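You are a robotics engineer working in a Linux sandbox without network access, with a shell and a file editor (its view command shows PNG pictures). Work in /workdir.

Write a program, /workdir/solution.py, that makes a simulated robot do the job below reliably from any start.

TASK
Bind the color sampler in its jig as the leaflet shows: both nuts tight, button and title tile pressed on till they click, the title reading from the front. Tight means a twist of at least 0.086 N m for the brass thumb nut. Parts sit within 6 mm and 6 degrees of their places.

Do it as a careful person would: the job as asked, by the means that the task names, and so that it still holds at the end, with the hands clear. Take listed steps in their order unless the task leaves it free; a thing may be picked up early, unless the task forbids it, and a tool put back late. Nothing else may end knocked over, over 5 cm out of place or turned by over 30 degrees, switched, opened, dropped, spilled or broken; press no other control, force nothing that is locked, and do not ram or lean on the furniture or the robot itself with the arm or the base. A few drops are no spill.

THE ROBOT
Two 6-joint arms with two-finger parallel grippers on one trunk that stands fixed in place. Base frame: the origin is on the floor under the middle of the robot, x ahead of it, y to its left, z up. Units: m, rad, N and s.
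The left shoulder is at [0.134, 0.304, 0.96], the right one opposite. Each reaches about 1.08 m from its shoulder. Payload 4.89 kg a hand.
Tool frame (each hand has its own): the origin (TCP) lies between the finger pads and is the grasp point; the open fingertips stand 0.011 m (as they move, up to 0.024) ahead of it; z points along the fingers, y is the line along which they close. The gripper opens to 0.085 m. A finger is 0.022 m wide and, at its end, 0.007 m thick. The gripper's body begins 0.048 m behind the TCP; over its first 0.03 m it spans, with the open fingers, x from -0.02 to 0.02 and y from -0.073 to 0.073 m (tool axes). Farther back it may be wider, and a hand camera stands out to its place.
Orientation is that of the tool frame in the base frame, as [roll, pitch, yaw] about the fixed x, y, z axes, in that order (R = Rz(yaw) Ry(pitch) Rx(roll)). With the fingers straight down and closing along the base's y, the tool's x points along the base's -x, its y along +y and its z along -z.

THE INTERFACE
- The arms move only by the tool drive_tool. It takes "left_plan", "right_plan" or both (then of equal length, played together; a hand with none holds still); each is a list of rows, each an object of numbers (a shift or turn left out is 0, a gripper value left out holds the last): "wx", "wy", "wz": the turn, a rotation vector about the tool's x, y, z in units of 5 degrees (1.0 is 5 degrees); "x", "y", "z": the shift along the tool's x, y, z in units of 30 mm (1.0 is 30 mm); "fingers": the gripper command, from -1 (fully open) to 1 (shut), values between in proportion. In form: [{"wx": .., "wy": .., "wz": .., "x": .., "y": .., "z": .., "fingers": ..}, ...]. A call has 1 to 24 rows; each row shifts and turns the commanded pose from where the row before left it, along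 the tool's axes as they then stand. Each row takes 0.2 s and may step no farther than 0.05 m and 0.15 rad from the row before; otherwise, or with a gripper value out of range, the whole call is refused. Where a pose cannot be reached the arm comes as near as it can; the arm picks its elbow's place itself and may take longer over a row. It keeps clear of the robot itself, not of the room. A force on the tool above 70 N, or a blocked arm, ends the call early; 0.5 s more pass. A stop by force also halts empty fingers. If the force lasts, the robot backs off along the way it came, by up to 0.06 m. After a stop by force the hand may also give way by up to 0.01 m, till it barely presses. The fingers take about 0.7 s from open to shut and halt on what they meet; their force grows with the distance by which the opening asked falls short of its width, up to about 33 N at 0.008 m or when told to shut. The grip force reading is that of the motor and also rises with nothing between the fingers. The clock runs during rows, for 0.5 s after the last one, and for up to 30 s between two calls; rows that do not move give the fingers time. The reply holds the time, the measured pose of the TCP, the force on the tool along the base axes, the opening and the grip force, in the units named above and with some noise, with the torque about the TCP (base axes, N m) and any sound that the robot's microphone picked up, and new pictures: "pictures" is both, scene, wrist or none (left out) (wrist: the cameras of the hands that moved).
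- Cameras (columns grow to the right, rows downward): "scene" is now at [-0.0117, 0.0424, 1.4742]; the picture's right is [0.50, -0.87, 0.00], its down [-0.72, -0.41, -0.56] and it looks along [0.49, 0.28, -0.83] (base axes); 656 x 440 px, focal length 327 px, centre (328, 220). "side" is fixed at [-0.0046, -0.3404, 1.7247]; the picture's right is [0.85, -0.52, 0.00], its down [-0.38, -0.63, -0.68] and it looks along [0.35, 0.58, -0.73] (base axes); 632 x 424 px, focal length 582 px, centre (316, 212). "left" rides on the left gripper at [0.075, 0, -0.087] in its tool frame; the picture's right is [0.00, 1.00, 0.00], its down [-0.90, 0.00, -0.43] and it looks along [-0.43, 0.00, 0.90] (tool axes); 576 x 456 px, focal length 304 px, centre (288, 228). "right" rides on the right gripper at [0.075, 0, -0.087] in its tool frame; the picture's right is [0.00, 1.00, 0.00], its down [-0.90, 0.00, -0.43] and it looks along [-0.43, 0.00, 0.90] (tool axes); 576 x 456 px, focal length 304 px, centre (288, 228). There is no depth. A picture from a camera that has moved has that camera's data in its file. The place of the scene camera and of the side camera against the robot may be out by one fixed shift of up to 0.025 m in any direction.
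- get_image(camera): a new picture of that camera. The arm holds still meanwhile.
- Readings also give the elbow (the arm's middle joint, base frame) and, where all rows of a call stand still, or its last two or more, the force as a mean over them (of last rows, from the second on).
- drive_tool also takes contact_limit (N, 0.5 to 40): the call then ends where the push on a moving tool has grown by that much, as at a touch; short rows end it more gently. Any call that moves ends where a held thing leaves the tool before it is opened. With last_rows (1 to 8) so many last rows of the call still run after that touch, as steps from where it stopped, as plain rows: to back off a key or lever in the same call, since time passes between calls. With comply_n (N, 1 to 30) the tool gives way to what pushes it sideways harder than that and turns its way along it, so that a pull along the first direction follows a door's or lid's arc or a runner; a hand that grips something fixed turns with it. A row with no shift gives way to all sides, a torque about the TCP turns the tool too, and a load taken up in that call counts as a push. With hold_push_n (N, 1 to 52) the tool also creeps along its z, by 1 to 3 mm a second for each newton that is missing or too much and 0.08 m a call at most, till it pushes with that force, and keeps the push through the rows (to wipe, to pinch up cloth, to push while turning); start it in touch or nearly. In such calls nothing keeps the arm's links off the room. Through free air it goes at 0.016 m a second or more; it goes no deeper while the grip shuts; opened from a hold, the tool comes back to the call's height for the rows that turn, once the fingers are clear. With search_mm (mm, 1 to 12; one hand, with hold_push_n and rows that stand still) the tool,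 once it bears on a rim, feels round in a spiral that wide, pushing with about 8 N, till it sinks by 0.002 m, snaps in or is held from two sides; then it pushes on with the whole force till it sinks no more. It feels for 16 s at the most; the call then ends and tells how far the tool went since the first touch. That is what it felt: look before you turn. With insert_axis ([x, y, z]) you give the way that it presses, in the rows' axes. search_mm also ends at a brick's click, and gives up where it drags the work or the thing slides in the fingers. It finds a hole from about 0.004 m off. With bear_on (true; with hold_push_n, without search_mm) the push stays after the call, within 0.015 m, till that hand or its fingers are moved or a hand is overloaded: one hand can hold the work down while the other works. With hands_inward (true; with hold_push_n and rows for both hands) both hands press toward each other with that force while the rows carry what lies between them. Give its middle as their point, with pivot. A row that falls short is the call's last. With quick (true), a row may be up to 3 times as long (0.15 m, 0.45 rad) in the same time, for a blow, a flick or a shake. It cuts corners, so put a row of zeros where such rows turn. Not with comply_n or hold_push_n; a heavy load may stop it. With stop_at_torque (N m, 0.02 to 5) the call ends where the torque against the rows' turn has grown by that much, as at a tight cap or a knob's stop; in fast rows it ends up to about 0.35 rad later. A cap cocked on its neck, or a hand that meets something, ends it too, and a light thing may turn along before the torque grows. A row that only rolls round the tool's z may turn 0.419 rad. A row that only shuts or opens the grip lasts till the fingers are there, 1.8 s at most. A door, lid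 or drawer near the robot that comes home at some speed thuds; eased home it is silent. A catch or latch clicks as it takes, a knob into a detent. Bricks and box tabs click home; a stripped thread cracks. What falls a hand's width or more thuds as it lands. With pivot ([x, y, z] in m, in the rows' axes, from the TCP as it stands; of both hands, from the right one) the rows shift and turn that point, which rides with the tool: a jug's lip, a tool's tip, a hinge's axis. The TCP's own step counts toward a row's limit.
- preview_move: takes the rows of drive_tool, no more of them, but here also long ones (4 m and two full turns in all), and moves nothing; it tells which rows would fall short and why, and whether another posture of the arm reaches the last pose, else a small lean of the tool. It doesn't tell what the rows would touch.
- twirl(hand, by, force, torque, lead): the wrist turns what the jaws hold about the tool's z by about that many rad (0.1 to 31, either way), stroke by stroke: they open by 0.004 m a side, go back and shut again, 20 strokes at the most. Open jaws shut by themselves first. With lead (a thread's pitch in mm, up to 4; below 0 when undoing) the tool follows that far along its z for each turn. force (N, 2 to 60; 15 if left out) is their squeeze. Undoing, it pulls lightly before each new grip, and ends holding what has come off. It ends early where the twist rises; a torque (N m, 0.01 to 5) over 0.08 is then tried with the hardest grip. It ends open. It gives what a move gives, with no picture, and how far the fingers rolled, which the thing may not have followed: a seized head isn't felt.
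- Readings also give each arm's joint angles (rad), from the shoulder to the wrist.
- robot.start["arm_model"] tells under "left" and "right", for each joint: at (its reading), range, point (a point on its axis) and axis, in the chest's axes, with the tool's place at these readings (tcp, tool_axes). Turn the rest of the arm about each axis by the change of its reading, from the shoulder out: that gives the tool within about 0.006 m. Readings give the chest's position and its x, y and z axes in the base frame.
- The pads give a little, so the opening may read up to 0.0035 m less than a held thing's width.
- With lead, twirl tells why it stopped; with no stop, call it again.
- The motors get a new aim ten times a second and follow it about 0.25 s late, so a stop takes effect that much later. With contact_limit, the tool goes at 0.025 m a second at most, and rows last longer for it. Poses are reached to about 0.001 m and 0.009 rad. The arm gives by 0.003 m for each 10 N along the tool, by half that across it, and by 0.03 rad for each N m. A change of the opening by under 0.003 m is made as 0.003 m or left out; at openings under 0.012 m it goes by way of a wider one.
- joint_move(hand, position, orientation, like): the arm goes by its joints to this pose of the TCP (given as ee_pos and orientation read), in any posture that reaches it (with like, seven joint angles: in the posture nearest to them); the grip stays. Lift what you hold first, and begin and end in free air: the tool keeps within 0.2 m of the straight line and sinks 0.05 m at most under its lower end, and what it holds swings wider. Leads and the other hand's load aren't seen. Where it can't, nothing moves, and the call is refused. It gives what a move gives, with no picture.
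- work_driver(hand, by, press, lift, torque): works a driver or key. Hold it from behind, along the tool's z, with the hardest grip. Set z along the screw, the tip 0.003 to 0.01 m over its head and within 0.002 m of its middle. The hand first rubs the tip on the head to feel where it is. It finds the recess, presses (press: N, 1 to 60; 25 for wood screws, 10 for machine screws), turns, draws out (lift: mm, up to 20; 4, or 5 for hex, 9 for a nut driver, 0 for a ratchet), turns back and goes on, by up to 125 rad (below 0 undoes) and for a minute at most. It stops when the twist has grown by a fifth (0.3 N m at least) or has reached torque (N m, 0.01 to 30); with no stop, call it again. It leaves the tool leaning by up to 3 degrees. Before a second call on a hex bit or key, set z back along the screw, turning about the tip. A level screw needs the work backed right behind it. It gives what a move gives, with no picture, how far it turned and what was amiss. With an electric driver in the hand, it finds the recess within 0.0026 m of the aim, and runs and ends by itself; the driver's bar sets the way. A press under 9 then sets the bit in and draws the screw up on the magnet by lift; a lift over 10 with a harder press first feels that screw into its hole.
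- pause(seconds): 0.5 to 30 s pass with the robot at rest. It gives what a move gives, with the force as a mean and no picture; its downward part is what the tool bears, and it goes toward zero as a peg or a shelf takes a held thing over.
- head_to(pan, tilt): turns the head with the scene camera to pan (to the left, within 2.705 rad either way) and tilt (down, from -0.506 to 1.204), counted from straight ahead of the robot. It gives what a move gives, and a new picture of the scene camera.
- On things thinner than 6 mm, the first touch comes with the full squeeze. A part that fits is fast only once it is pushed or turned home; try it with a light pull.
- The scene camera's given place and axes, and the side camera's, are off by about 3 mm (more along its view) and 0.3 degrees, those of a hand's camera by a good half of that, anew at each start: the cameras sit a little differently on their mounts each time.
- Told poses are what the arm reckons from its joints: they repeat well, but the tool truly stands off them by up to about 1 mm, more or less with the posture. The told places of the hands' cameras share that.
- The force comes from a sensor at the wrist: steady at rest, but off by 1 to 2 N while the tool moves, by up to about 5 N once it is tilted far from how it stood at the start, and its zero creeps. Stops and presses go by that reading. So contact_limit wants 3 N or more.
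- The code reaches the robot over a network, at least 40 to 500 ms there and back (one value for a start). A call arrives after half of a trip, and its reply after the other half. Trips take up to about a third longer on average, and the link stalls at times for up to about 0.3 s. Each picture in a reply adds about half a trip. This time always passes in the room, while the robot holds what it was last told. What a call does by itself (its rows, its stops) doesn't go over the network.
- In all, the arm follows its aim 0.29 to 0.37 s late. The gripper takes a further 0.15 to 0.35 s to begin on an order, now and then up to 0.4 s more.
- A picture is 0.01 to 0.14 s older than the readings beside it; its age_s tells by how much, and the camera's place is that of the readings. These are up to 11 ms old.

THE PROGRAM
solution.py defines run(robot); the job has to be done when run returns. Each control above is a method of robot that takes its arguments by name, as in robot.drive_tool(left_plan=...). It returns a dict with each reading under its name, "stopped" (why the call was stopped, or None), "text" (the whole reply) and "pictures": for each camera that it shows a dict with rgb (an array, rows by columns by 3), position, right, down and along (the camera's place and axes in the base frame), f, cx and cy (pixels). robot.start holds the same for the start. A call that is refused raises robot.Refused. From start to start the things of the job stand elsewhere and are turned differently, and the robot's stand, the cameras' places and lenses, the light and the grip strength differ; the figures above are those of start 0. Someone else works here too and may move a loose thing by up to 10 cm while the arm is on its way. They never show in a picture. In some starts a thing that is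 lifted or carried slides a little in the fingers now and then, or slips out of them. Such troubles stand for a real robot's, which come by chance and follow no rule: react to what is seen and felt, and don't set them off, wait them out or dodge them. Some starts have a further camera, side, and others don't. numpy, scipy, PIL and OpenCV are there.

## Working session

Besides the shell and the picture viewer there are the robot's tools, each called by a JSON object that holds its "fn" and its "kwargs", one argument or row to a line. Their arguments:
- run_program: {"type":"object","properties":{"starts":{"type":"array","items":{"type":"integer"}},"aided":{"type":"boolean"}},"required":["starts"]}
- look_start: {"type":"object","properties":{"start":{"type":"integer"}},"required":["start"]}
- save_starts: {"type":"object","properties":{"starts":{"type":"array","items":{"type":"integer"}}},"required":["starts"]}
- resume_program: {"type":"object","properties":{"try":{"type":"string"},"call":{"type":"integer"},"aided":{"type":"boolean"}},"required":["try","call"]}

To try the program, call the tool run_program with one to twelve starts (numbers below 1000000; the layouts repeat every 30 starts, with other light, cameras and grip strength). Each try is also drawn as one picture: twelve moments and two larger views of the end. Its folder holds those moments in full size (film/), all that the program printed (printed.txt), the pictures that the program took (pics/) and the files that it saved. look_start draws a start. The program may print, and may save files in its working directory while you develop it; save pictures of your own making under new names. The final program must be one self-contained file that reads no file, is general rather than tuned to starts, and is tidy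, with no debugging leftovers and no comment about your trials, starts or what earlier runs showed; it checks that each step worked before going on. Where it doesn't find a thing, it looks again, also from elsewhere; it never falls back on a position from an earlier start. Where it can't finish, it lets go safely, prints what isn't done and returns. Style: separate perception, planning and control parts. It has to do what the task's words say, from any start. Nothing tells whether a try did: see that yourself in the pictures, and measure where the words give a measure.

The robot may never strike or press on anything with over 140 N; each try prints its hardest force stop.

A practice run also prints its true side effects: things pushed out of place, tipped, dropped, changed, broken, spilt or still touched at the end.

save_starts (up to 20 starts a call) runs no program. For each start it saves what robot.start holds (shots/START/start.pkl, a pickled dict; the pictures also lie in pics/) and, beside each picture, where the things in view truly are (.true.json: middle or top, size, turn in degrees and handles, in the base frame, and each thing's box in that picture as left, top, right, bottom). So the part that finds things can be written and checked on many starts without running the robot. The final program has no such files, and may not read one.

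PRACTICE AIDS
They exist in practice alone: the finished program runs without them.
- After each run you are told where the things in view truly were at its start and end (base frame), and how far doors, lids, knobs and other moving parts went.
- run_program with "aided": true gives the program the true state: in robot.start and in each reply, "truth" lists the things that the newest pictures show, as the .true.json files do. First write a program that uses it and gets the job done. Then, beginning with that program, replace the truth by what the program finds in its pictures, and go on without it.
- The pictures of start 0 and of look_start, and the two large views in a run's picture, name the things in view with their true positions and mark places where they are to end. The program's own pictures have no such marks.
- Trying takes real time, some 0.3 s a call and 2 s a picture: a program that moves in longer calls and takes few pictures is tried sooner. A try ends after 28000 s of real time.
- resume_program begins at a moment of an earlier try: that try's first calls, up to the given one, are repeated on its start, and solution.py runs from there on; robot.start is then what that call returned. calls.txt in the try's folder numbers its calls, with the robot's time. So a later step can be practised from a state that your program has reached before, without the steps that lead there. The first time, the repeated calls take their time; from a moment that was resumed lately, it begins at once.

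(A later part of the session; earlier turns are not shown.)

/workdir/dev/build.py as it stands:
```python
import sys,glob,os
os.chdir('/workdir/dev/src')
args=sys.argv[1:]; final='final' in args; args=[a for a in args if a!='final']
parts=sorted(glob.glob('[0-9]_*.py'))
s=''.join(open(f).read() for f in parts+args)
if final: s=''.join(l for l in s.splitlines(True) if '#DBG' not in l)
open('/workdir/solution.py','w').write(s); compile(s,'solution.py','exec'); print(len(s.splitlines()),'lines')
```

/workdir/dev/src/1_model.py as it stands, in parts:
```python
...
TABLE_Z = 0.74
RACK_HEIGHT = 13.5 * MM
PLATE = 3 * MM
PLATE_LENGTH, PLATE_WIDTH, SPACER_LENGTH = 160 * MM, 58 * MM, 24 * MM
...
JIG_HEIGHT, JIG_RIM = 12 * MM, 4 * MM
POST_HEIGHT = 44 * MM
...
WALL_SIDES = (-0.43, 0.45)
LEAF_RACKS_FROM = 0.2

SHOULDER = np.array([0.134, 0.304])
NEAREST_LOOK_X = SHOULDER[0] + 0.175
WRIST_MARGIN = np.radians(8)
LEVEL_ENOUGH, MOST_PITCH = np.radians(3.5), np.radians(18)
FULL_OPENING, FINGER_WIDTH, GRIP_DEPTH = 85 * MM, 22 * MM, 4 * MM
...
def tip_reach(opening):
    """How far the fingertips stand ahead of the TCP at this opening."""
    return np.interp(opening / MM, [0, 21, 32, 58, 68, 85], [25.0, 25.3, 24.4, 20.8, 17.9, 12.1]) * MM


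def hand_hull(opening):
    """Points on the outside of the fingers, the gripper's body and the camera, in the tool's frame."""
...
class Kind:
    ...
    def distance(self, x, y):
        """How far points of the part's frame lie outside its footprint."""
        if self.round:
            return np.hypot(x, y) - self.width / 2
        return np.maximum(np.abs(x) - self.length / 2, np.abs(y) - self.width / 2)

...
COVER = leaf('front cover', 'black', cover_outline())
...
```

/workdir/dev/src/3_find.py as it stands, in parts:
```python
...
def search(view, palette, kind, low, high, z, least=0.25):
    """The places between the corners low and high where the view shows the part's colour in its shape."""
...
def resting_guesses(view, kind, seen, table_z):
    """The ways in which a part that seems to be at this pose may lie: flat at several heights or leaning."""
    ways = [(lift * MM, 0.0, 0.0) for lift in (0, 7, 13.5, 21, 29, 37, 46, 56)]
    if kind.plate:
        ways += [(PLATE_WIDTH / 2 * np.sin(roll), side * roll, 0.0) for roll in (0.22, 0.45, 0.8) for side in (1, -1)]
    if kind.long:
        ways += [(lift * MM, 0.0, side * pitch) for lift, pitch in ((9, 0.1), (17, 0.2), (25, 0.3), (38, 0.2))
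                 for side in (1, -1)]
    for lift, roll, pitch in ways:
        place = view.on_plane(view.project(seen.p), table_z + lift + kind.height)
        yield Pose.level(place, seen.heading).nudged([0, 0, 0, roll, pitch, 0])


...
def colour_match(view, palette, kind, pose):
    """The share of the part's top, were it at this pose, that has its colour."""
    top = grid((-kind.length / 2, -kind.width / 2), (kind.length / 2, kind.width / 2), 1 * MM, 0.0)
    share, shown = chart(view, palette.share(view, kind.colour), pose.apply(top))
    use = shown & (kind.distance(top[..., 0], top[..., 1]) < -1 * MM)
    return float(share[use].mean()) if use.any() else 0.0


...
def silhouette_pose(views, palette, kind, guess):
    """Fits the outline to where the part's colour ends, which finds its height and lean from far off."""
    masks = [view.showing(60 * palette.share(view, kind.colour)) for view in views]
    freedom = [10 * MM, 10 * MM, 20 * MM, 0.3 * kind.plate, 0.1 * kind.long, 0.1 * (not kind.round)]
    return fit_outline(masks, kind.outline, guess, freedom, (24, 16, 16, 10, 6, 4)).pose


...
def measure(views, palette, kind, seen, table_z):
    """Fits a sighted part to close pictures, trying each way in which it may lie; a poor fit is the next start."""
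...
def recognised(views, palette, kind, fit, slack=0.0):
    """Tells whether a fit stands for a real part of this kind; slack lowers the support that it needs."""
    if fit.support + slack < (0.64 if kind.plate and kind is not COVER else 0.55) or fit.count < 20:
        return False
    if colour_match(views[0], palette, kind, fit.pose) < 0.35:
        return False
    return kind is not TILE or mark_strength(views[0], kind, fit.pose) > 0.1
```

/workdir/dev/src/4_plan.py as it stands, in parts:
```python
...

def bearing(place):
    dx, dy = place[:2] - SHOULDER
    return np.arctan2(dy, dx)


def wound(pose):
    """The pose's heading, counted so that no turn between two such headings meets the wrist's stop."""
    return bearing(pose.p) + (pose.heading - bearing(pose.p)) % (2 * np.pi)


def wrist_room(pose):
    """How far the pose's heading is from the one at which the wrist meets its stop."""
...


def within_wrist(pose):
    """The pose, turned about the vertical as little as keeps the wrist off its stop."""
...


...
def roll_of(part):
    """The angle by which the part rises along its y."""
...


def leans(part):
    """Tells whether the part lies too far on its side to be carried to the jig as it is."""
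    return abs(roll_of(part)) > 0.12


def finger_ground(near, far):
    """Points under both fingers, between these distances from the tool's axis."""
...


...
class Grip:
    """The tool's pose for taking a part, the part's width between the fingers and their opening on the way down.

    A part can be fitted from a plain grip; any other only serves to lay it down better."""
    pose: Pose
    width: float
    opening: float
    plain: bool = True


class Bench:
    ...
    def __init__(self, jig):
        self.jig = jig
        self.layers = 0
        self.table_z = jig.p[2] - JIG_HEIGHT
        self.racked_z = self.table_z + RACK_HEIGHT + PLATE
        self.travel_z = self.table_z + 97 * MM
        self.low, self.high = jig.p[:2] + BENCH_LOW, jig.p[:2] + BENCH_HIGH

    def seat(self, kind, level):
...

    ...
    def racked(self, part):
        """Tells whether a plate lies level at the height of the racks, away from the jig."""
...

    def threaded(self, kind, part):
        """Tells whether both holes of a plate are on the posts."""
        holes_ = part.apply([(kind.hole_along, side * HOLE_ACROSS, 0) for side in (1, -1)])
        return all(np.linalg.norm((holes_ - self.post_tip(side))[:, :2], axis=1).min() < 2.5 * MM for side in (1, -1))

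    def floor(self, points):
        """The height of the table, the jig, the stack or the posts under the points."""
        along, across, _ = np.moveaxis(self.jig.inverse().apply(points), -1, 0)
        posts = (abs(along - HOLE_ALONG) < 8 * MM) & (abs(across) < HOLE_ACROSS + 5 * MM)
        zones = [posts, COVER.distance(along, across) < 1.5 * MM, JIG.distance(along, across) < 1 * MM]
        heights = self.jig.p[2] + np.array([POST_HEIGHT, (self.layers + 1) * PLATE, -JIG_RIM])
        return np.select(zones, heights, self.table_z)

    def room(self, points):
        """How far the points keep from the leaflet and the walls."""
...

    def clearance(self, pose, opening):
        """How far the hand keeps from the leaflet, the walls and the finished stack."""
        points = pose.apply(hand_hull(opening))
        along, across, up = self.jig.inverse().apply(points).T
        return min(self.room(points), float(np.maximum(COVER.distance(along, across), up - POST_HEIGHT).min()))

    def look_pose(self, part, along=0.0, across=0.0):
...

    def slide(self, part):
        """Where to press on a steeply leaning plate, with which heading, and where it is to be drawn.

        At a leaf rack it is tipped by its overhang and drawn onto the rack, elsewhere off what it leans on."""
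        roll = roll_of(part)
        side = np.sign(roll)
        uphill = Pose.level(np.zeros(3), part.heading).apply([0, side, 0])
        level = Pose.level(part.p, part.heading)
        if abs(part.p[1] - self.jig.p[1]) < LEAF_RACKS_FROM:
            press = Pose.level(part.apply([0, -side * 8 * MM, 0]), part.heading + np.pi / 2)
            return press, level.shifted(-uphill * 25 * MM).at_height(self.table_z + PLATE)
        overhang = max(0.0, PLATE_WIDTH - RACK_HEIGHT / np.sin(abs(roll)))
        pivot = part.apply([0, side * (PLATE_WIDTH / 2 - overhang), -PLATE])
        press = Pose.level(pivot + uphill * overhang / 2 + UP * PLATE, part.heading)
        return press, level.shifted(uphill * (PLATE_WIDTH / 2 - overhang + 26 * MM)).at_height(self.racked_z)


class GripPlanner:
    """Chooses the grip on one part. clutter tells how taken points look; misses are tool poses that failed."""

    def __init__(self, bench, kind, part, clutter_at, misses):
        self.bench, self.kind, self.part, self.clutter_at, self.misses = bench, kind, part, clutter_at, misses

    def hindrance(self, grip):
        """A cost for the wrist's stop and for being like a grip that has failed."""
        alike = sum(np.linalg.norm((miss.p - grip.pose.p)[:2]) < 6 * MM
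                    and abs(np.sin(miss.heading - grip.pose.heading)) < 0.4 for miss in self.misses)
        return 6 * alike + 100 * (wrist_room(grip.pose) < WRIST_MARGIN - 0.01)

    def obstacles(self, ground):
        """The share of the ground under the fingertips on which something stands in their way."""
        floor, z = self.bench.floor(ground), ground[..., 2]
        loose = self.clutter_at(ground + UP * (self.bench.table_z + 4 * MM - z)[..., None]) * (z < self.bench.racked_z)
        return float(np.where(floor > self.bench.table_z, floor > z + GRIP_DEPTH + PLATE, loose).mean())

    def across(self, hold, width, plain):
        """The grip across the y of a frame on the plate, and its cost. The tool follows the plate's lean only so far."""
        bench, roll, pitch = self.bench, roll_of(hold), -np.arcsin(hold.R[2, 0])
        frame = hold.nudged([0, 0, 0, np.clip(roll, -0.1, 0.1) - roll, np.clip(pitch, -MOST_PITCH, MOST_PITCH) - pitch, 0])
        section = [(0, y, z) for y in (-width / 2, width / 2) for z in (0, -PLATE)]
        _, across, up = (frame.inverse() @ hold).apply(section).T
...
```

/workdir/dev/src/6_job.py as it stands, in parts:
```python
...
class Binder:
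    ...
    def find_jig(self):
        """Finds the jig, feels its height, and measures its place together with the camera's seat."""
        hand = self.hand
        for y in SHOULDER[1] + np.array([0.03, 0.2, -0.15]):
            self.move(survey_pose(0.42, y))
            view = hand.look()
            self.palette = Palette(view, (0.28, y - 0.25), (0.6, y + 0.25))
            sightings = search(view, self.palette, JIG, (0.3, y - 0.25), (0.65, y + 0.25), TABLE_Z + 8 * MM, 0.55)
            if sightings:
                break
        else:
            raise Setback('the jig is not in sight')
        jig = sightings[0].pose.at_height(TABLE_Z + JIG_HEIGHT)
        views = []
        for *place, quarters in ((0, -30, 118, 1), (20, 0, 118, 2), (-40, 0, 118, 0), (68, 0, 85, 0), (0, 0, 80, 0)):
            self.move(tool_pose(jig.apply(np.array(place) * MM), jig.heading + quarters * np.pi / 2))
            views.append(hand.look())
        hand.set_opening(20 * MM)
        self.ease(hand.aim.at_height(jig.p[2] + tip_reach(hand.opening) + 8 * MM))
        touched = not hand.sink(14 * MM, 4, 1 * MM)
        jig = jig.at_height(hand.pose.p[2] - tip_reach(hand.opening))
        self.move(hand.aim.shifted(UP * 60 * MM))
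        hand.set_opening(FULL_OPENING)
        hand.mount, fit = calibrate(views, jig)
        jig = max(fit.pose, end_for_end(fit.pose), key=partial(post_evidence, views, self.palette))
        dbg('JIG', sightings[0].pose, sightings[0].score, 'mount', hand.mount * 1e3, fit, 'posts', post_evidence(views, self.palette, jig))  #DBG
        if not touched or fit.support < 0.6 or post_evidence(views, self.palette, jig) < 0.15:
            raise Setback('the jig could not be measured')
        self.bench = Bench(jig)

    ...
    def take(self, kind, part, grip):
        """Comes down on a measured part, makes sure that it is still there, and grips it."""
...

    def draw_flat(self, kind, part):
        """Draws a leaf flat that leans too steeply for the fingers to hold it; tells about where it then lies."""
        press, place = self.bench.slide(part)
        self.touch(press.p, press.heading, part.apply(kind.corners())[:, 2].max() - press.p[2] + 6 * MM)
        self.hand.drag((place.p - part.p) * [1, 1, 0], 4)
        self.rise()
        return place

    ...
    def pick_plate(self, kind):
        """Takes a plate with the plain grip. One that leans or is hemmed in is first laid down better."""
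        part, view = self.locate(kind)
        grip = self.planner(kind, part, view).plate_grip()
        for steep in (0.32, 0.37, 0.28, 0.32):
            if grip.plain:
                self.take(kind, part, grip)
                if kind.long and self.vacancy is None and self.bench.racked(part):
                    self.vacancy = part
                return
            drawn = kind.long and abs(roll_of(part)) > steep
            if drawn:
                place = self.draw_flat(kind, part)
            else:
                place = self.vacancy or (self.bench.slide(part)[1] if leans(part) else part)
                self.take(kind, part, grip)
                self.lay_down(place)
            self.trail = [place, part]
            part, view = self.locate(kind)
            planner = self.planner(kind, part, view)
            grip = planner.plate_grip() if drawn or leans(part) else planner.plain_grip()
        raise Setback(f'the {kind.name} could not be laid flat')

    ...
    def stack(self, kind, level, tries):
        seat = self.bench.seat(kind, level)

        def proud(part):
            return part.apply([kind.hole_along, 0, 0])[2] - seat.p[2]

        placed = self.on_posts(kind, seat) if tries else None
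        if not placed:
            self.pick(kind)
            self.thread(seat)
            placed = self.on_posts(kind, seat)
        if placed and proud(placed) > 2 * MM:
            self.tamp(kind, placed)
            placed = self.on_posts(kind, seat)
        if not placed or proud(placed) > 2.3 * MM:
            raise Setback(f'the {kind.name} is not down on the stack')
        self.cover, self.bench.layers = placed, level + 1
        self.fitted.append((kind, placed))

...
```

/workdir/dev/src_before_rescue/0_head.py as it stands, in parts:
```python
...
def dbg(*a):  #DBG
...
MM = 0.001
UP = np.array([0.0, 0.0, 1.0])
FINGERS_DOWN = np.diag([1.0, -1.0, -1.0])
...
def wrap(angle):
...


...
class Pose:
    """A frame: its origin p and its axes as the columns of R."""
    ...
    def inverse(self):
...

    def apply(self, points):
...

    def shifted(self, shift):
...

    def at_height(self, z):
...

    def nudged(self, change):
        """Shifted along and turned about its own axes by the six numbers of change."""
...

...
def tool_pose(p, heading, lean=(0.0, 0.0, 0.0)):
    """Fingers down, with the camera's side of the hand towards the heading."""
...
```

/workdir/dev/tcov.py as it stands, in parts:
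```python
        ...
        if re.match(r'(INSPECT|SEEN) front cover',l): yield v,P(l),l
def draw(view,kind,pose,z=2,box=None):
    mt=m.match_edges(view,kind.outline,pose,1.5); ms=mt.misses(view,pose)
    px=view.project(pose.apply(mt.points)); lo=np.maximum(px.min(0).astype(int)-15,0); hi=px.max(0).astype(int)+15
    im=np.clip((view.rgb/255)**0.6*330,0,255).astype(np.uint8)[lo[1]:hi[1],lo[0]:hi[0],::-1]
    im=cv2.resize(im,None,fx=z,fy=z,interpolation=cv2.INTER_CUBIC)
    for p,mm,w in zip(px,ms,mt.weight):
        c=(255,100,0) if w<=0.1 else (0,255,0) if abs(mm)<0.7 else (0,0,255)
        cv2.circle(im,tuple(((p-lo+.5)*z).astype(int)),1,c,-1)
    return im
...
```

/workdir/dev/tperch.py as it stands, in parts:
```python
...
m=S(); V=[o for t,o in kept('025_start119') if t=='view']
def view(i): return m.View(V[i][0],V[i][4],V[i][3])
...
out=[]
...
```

View /workdir/dev/o.png

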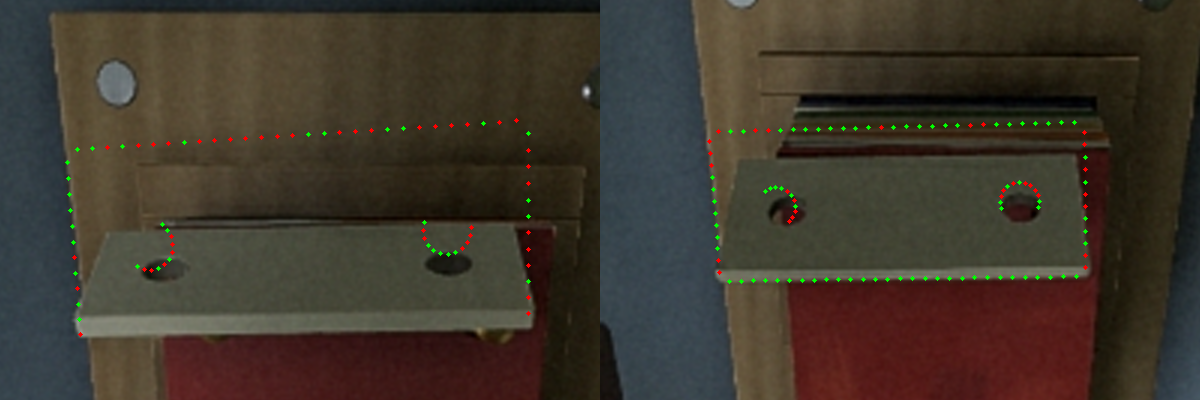

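```bash
cd /workdir && python3 - <<'E'
import re
def sub(f,a,b,n=1):
    s=open(f).read(); assert s.count(a)>=1,(f,a); assert n==0 or s.count(a)==n,(f,a,s.count(a)); open(f,'w').write(s.replace(a,b))
M,F,P,J='dev/src/1_model.py','dev/src/3_find.py','dev/src/4_plan.py','dev/src/6_job.py'
sub(M,'''SHOULDER = np.array([0.134, 0.304])
NEAREST_LOOK_X = SHOULDER[0] + 0.175
''','''# The arm swings about an upright axis, and the tool hangs to the right of the arm's plane.
ARM_AXIS, ARM_OFFSET = np.array([0.06, 0.42]), 0.134
SHOULDER_Y, NEAREST_LOOK_X = 0.304, 0.309
''')
sub(M,'LEAF_RACKS_FROM = 0.2\n','LEAF_RACKS_FROM, DRAWN_CLEAR = 0.2, 0.105\n')
sub(J,'SHOULDER[1] +','SHOULDER_Y +')
sub(P,'''def bearing(place):
    dx, dy = place[:2] - SHOULDER
    return np.arctan2(dy, dx)
''','''def bearing(place):
    """The direction of the arm's plane when the tool stands over this place."""
    dx, dy = place[:2] - ARM_AXIS
    return np.arctan2(dy, dx) + np.arcsin(min(1.0, ARM_OFFSET / np.hypot(dx, dy)))


def forearm_end(place):
    """The leftmost point of the forearm when the tool stands over this place."""
    return Pose.level(place, bearing(place)).apply([-0.06, 0.195, 0.25])
''')
sub(P,'''def leans(part):
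    """Tells whether the part lies too far on its side to be carried to the jig as it is."""
    return abs(roll_of(part)) > 0.12
''','''def pitch_of(part):
    """The angle by which the part falls along its x."""
    return float(-np.arcsin(part.R[2, 0]))


def leans(part):
    """Tells whether the part leans too far to be carried to the jig as it is."""
    return abs(roll_of(part)) > 0.12 or abs(pitch_of(part)) > MOST_PITCH + 0.15
''')
sub(P,'''    opening: float
    plain: bool = True
''','''    opening: float
    plain: bool = True
    cost: float = 0.0
''')
sub(P,'''        self.layers = 0
''','''        self.top_leaf_z = jig.p[2]
''')
sub(P,'''        heights = self.jig.p[2] + np.array([POST_HEIGHT, (self.layers + 1) * PLATE, -JIG_RIM])
''','''        heights = [self.jig.p[2] + POST_HEIGHT, self.top_leaf_z + PLATE, self.jig.p[2] - JIG_RIM]
''')
sub(P,'''    def threaded(self, kind, part):''','''    def near_jig(self, part):
        return abs(part.p[1] - self.jig.p[1]) < LEAF_RACKS_FROM

    def threaded(self, kind, part):''')
sub(P,'''        """How far the hand keeps from the leaflet, the walls and the finished stack."""
        points = pose.apply(hand_hull(opening))
        along, across, up = self.jig.inverse().apply(points).T
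        return min(self.room(points), float(np.maximum(COVER.distance(along, across), up - POST_HEIGHT).min()))
''','''        """How far the hand and the forearm keep from the leaflet, the walls and the finished stack."""
        points = np.vstack([pose.apply(hand_hull(opening)), forearm_end(pose.p)])
        along, across, up = self.jig.inverse().apply(points).T
        return min(self.room(points), float(np.maximum(COVER.distance(along, across), up - POST_HEIGHT).min()))
''')
s=open(P).read()
a=s.index('    def slide(self, part):'); 
s=s[:a]+'''    def slide(self, part):
        """Where to press on a leaf that cannot be gripped as it lies, and where it is to be drawn.

        Near the jig it is drawn out past the jig's end. At a rack it is tipped by its overhang and drawn onto it."""
        roll = roll_of(part)
        side = np.sign(roll)
        uphill = Pose.level(np.zeros(3), part.heading).apply([0, side, 0])
        level = Pose.level(part.p, part.heading)
        if self.near_jig(part):
            along = self.jig.inverse().apply(part.p)[0]
            out = self.jig.R[:, 0] * np.sign(along)
            press = Pose.level(part.apply([25 * MM * (out @ part.R[:, 0]), 0, 0]), self.jig.heading + np.pi / 2)
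            shift = out * max(DRAWN_CLEAR - abs(along), 20 * MM) - uphill * 40 * MM * abs(roll)
            return press, level.shifted(shift).at_height(self.table_z + PLATE)
        overhang = max(0.0, PLATE_WIDTH - RACK_HEIGHT / np.sin(abs(roll)))
        pivot = part.apply([0, side * (PLATE_WIDTH / 2 - overhang), -PLATE])
        press = Pose.level(pivot + uphill * overhang / 2 + UP * PLATE, part.heading)
        return press, level.shifted(uphill * (PLATE_WIDTH / 2 - overhang + 26 * MM)).at_height(self.racked_z)


class GripPlanner:
    """Chooses the grip on one part. clutter_at tells how taken points look; misses are tool poses that failed."""

    def __init__(self, bench, kind, part, clutter_at, misses):
        self.bench, self.kind, self.part, self.clutter_at, self.misses = bench, kind, part, clutter_at, misses

    def hindrance(self, pose):
        """A cost for the wrist's stop and for being like a grip that has failed."""
        alike = sum(np.linalg.norm((miss.p - pose.p)[:2]) < 6 * MM and abs(np.sin(miss.heading - pose.heading)) < 0.4
                    for miss in self.misses)
        return 6 * alike + 100 * (wrist_room(pose) < WRIST_MARGIN - 0.01)

    def obstacles(self, ground):
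        """The share of the ground under the fingertips on which something stands in their way."""
        floor, z = self.bench.floor(ground), ground[..., 2]
        loose = self.clutter_at(ground + UP * (self.bench.table_z + 4 * MM - z)[..., None]) * (z < self.bench.racked_z)
        return float(np.where(floor > self.bench.table_z, floor > z + GRIP_DEPTH + PLATE, loose).mean())

    def across(self, change, width):
        """The grip across the plate, shifted and turned by change. The tool follows the plate's lean only so far."""
        bench, hold = self.bench, self.part.nudged(change)
        lean = np.array([roll_of(hold), pitch_of(hold)])
        frame = hold.nudged([0, 0, 0, *(np.clip(lean, [-0.1, -MOST_PITCH], [0.1, MOST_PITCH]) - lean), 0])
        section = [(0, y, z) for y in (-width / 2, width / 2) for z in (0, -PLATE)]
        _, across, up = (frame.inverse() @ hold).apply(section).T
        width = np.ptp(across)
        opening = width + (8 if (hold.apply(section)[:, 2] < bench.table_z + 5 * MM).any() else 12) * MM
        tips = frame @ Pose(np.array([0.0, (across.min() + across.max()) / 2, up.min() - GRIP_DEPTH]), FINGERS_DOWN)
        swept = tips.apply(finger_ground(width / 2, opening / 2 + 7 * MM))
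        lack = (bench.floor(swept) - swept[..., 2]).max()
        tips = tips.shifted(UP * max(0.0, lack - 2.5 * MM))
        pose = within_wrist(tips.nudged([0, 0, -tip_reach(width), 0, 0, 0]))
        hull = pose.apply(hand_hull(opening))
        cost = (12 * self.obstacles(tips.apply(finger_ground(width / 2 + 2.5 * MM, opening / 2 + 9 * MM)))
                + max(0.0, lack - 4.5 * MM) / (1.5 * MM) + 10 * abs(lean[0]) + self.hindrance(pose)
                + 2 * any(change) + np.linalg.norm(change[:2]) / (50 * MM)
                + max(0.0, (bench.floor(hull) - hull[:, 2]).max() - 3 * MM, 3 * MM - bench.room(hull)) / MM)
        return Grip(pose, width, opening, not any(change) and not leans(hold), cost)

    def plain_grip(self):
        return self.across(np.zeros(6), PLATE_WIDTH)

    def plate_grip(self):
        """The plain grip across the middle where it has room, else one along a leaf or across a spacer's short side."""
        if self.bench.racked(self.part) and not self.misses:
            return self.plain_grip()
        if self.kind.long:
            grips = [self.across((x * MM, 0, 0, 0, 0, 0), PLATE_WIDTH) for x in (17, -17, 34, -34, 51, -51, 68, -68)]
        else:
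            grips = [self.across((0, y * MM, 0, 0, 0, side * np.pi / 2), SPACER_LENGTH)
                     for y in (0, 10, -10, 20, -20) for side in (1, -1)]
        dbg('GRIP', [(round(float(g.cost), 1), ((self.part.inverse() @ g.pose).p[:2] * 1e3).round().astype(int).tolist(), int(g.width * 1e3)) for g in [self.plain_grip()] + sorted(grips, key=lambda g: g.cost)[:2]])  #DBG
        return min([self.plain_grip()] + grips, key=lambda grip: grip.cost)

    def small_grip(self, pitch):
        """The grip whose fingers come down on the freest ground.

        The tool is pitched so that the wrist stands farther out, which lets the arm reach close to the body."""
        bench, kind, part = self.bench, self.kind, self.part
        if kind.round:
            headings = bench.jig.heading + np.arange(24) * np.pi / 12
        else:
            headings = part.heading + np.array([0, np.pi])
        tips_z = part.p[2] - kind.height + max(3 * MM, 1.2 * MM + FINGER_WIDTH / 2 * np.sin(pitch))
        shifts = np.array([0, 0.5, -0.5, 1, -1]) * min(0.4 * kind.length, 8 * MM)
        grips = []
        for heading, shift, play in product(headings, shifts, (12 * MM, 6 * MM)):
            outward, opening = np.cos(heading - bearing(part.p)), kind.width + play
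            tips = tool_pose(part.p, heading).at_height(tips_z).nudged([shift, 0, 0, 0, 0, 0])
            pitched = tips.nudged([0, 0, 0, 0, -np.copysign(pitch, outward), 0])
            pose = pitched.nudged([0, 0, -tip_reach(kind.width), 0, 0, 0])
            ground = tips.apply(finger_ground(kind.width / 2 + 3 * MM, opening / 2 + 11 * MM))
            cost = (60 * self.obstacles(ground) + abs(shift) / (5 * MM) + (12 * MM - play) / (5 * MM)
                    + 0.2 * abs(wrap(heading - bench.jig.heading)) + 40 * pitch * (1 - abs(outward))
                    + max(0.0, 5 * MM - bench.clearance(pose, opening)) / MM + self.hindrance(pose))
            grips.append(Grip(pose, kind.width, opening, cost=cost))
        dbg('grips', [(round(g.cost, 2), g.pose, g.opening) for g in sorted(grips, key=lambda g: g.cost)[:3]])  #DBG
        return min(grips, key=lambda grip: grip.cost)
'''
open(P,'w').write(s)
sub(F,'''    if kind.long:
        ways += [(lift * MM, 0.0, side * pitch) for lift, pitch in ((9, 0.1), (17, 0.2), (25, 0.3), (38, 0.2))
                 for side in (1, -1)]
''','''        slopes = ((9, 0.1), (17, 0.2), (25, 0.3), (38, 0.2)) if kind.long else ((5, 0.5), (20, 0.7), (45, 0.7))
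        ways += [(lift * MM, 0.0, side * pitch) for lift, pitch in slopes for side in (1, -1)]
''')
sub(F,'''    freedom = [10 * MM, 10 * MM, 20 * MM, 0.3 * kind.plate, 0.1 * kind.long, 0.1 * (not kind.round)]''',
      '''    freedom = [10 * MM, 10 * MM, 20 * MM, 0.3 * kind.plate, 0.1 * kind.plate, 0.1 * (not kind.round)]''')
sub(F,'''    if fit.support + slack < (0.64 if kind.plate and kind is not COVER else 0.55) or fit.count < 20:
        return False
    if colour_match(views[0], palette, kind, fit.pose) < 0.35:
''','''    if fit.support + slack < (0.64 if kind.plate and kind is not COVER else 0.55) or fit.count < 20:
        return False
    if fit.pose.p[2] - kind.height < TABLE_Z - 7 * MM or colour_match(views[0], palette, kind, fit.pose) < 0.35:
''')
sub(J,'''        """Draws a leaf flat that leans too steeply for the fingers to hold it; tells about where it then lies."""''',
      '''        """Draws a leaf with the fingertips to where it lies flat or has room; tells about where it then lies."""''')
sub(J,'def draw_flat(','def draw(')
sub(J,'''            if grip.plain:
                self.take(kind, part, grip)
''','''            drawn = kind.long and (abs(roll_of(part)) > steep or grip.cost > 7 and self.bench.near_jig(part))
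            if grip.plain and not drawn:
                self.take(kind, part, grip)
''')
sub(J,'''            drawn = kind.long and abs(roll_of(part)) > steep
            if drawn:
                place = self.draw_flat(kind, part)
''','''            if drawn:
                place = self.draw(kind, part)
''')
sub(J,'''        self.cover, self.bench.layers = placed, level + 1
''','''        if kind.long:
            self.cover, self.bench.top_leaf_z = placed, seat.p[2]
''')
E
cat >> dev/tperch.py <<'E'
for ids in ((196,197),(274,275)):
    views=[view(i) for i in ids]
    s=m.search(views[0],pal,m.SPACER,np.array([.45,.35]),np.array([.53,.42]),.782,.15)[0]
    f=m.measure(views,pal,m.SPACER,s.pose,.74); print(s,f,m.recognised(views,pal,m.SPACER,f))
E
python3 dev/tperch.py | tail -2; cat dev/tinsp.py | head -30
```

```text
Sighting(pose=<[481.   386.33 782.  ] h90.00 lean[0. 0.]>, score=0.5040121674537659) Fit(pose=<[483.63 389.38 791.03] h91.43 lean[-67.04  -1.85]>, support=0.94544901065449, count=148) True
Sighting(pose=<[483.67 387.67 782.  ] h102.00 lean[0. 0.]>, score=0.5406021475791931) Fit(pose=<[483.67 389.22 791.05] h91.44 lean[-66.83  -1.59]>, support=0.9407009749475503, count=147) True
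import sys,re,time; sys.path.insert(0,'/workdir/dev')
from tsearch import *
K={k.name:k for k in kinds}
def cases(run):
    L=open(f'/workdir/runs/{run}/log.txt').read().splitlines(); v=-1; out=[]; jig=None
    for l in L:
        if l.startswith('  view'): v=int(l.split()[1])
        if l.startswith('JIG'): jig=np.array(re.findall(r'<\[([^\]]*)\]',l)[1].split(),float)*1e-3
        if l.startswith('INSPECT'):
            n=re.match(r'INSPECT (.*?) [\d.]+ Fit',l).group(1); p=np.array(re.search(r'<\[([^\]]*)\]',l).group(1).split(),float)*1e-3
            out.append((n,p,v,float(re.search(r'support=([\d.]+)',l).group(1))))
    return jig,out
def load(run):
    k=[o for t,o in kept(run) if t=='view']
    mount=k[-1][4]
    if run<'019':
        mount,_=m.calibrate([m.View(k[i][0],np.zeros(6),k[i][3]) for i in (1,2,3,4)],m.Pose.level(cases(run)[0],np.pi/2))
    V=lambda i:m.View(k[i][0],mount,k[i][3])
    v0=V(0); y=v0.tool.p[1]
    return k,V,m.Palette(v0,(0.28,y-.25),(0.6,y+.25))
if __name__=='__main__':
  names=sys.argv[1].split(',')
  for run in sys.argv[2:]:
    k,V,pal=load(run); jig,cs=cases(run); cnt={}
    for n,p,v,sup in cs:
        if names!=['all'] and not any(a in n for a in names): continue
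        cnt[n]=cnt.get(n,0)+1
        if cnt[n]>5: continue
        kind=K[n]; views=[V(v-1),V(v)]; t0=time.time()
        z=jig[2]-0.012+kind.height+(0.0135 if kind.plate else 0)
```

```bash
cd /workdir && python3 dev/build.py dropper.py && python3 -m py_compile solution.py
```

```text
1629 lines
```

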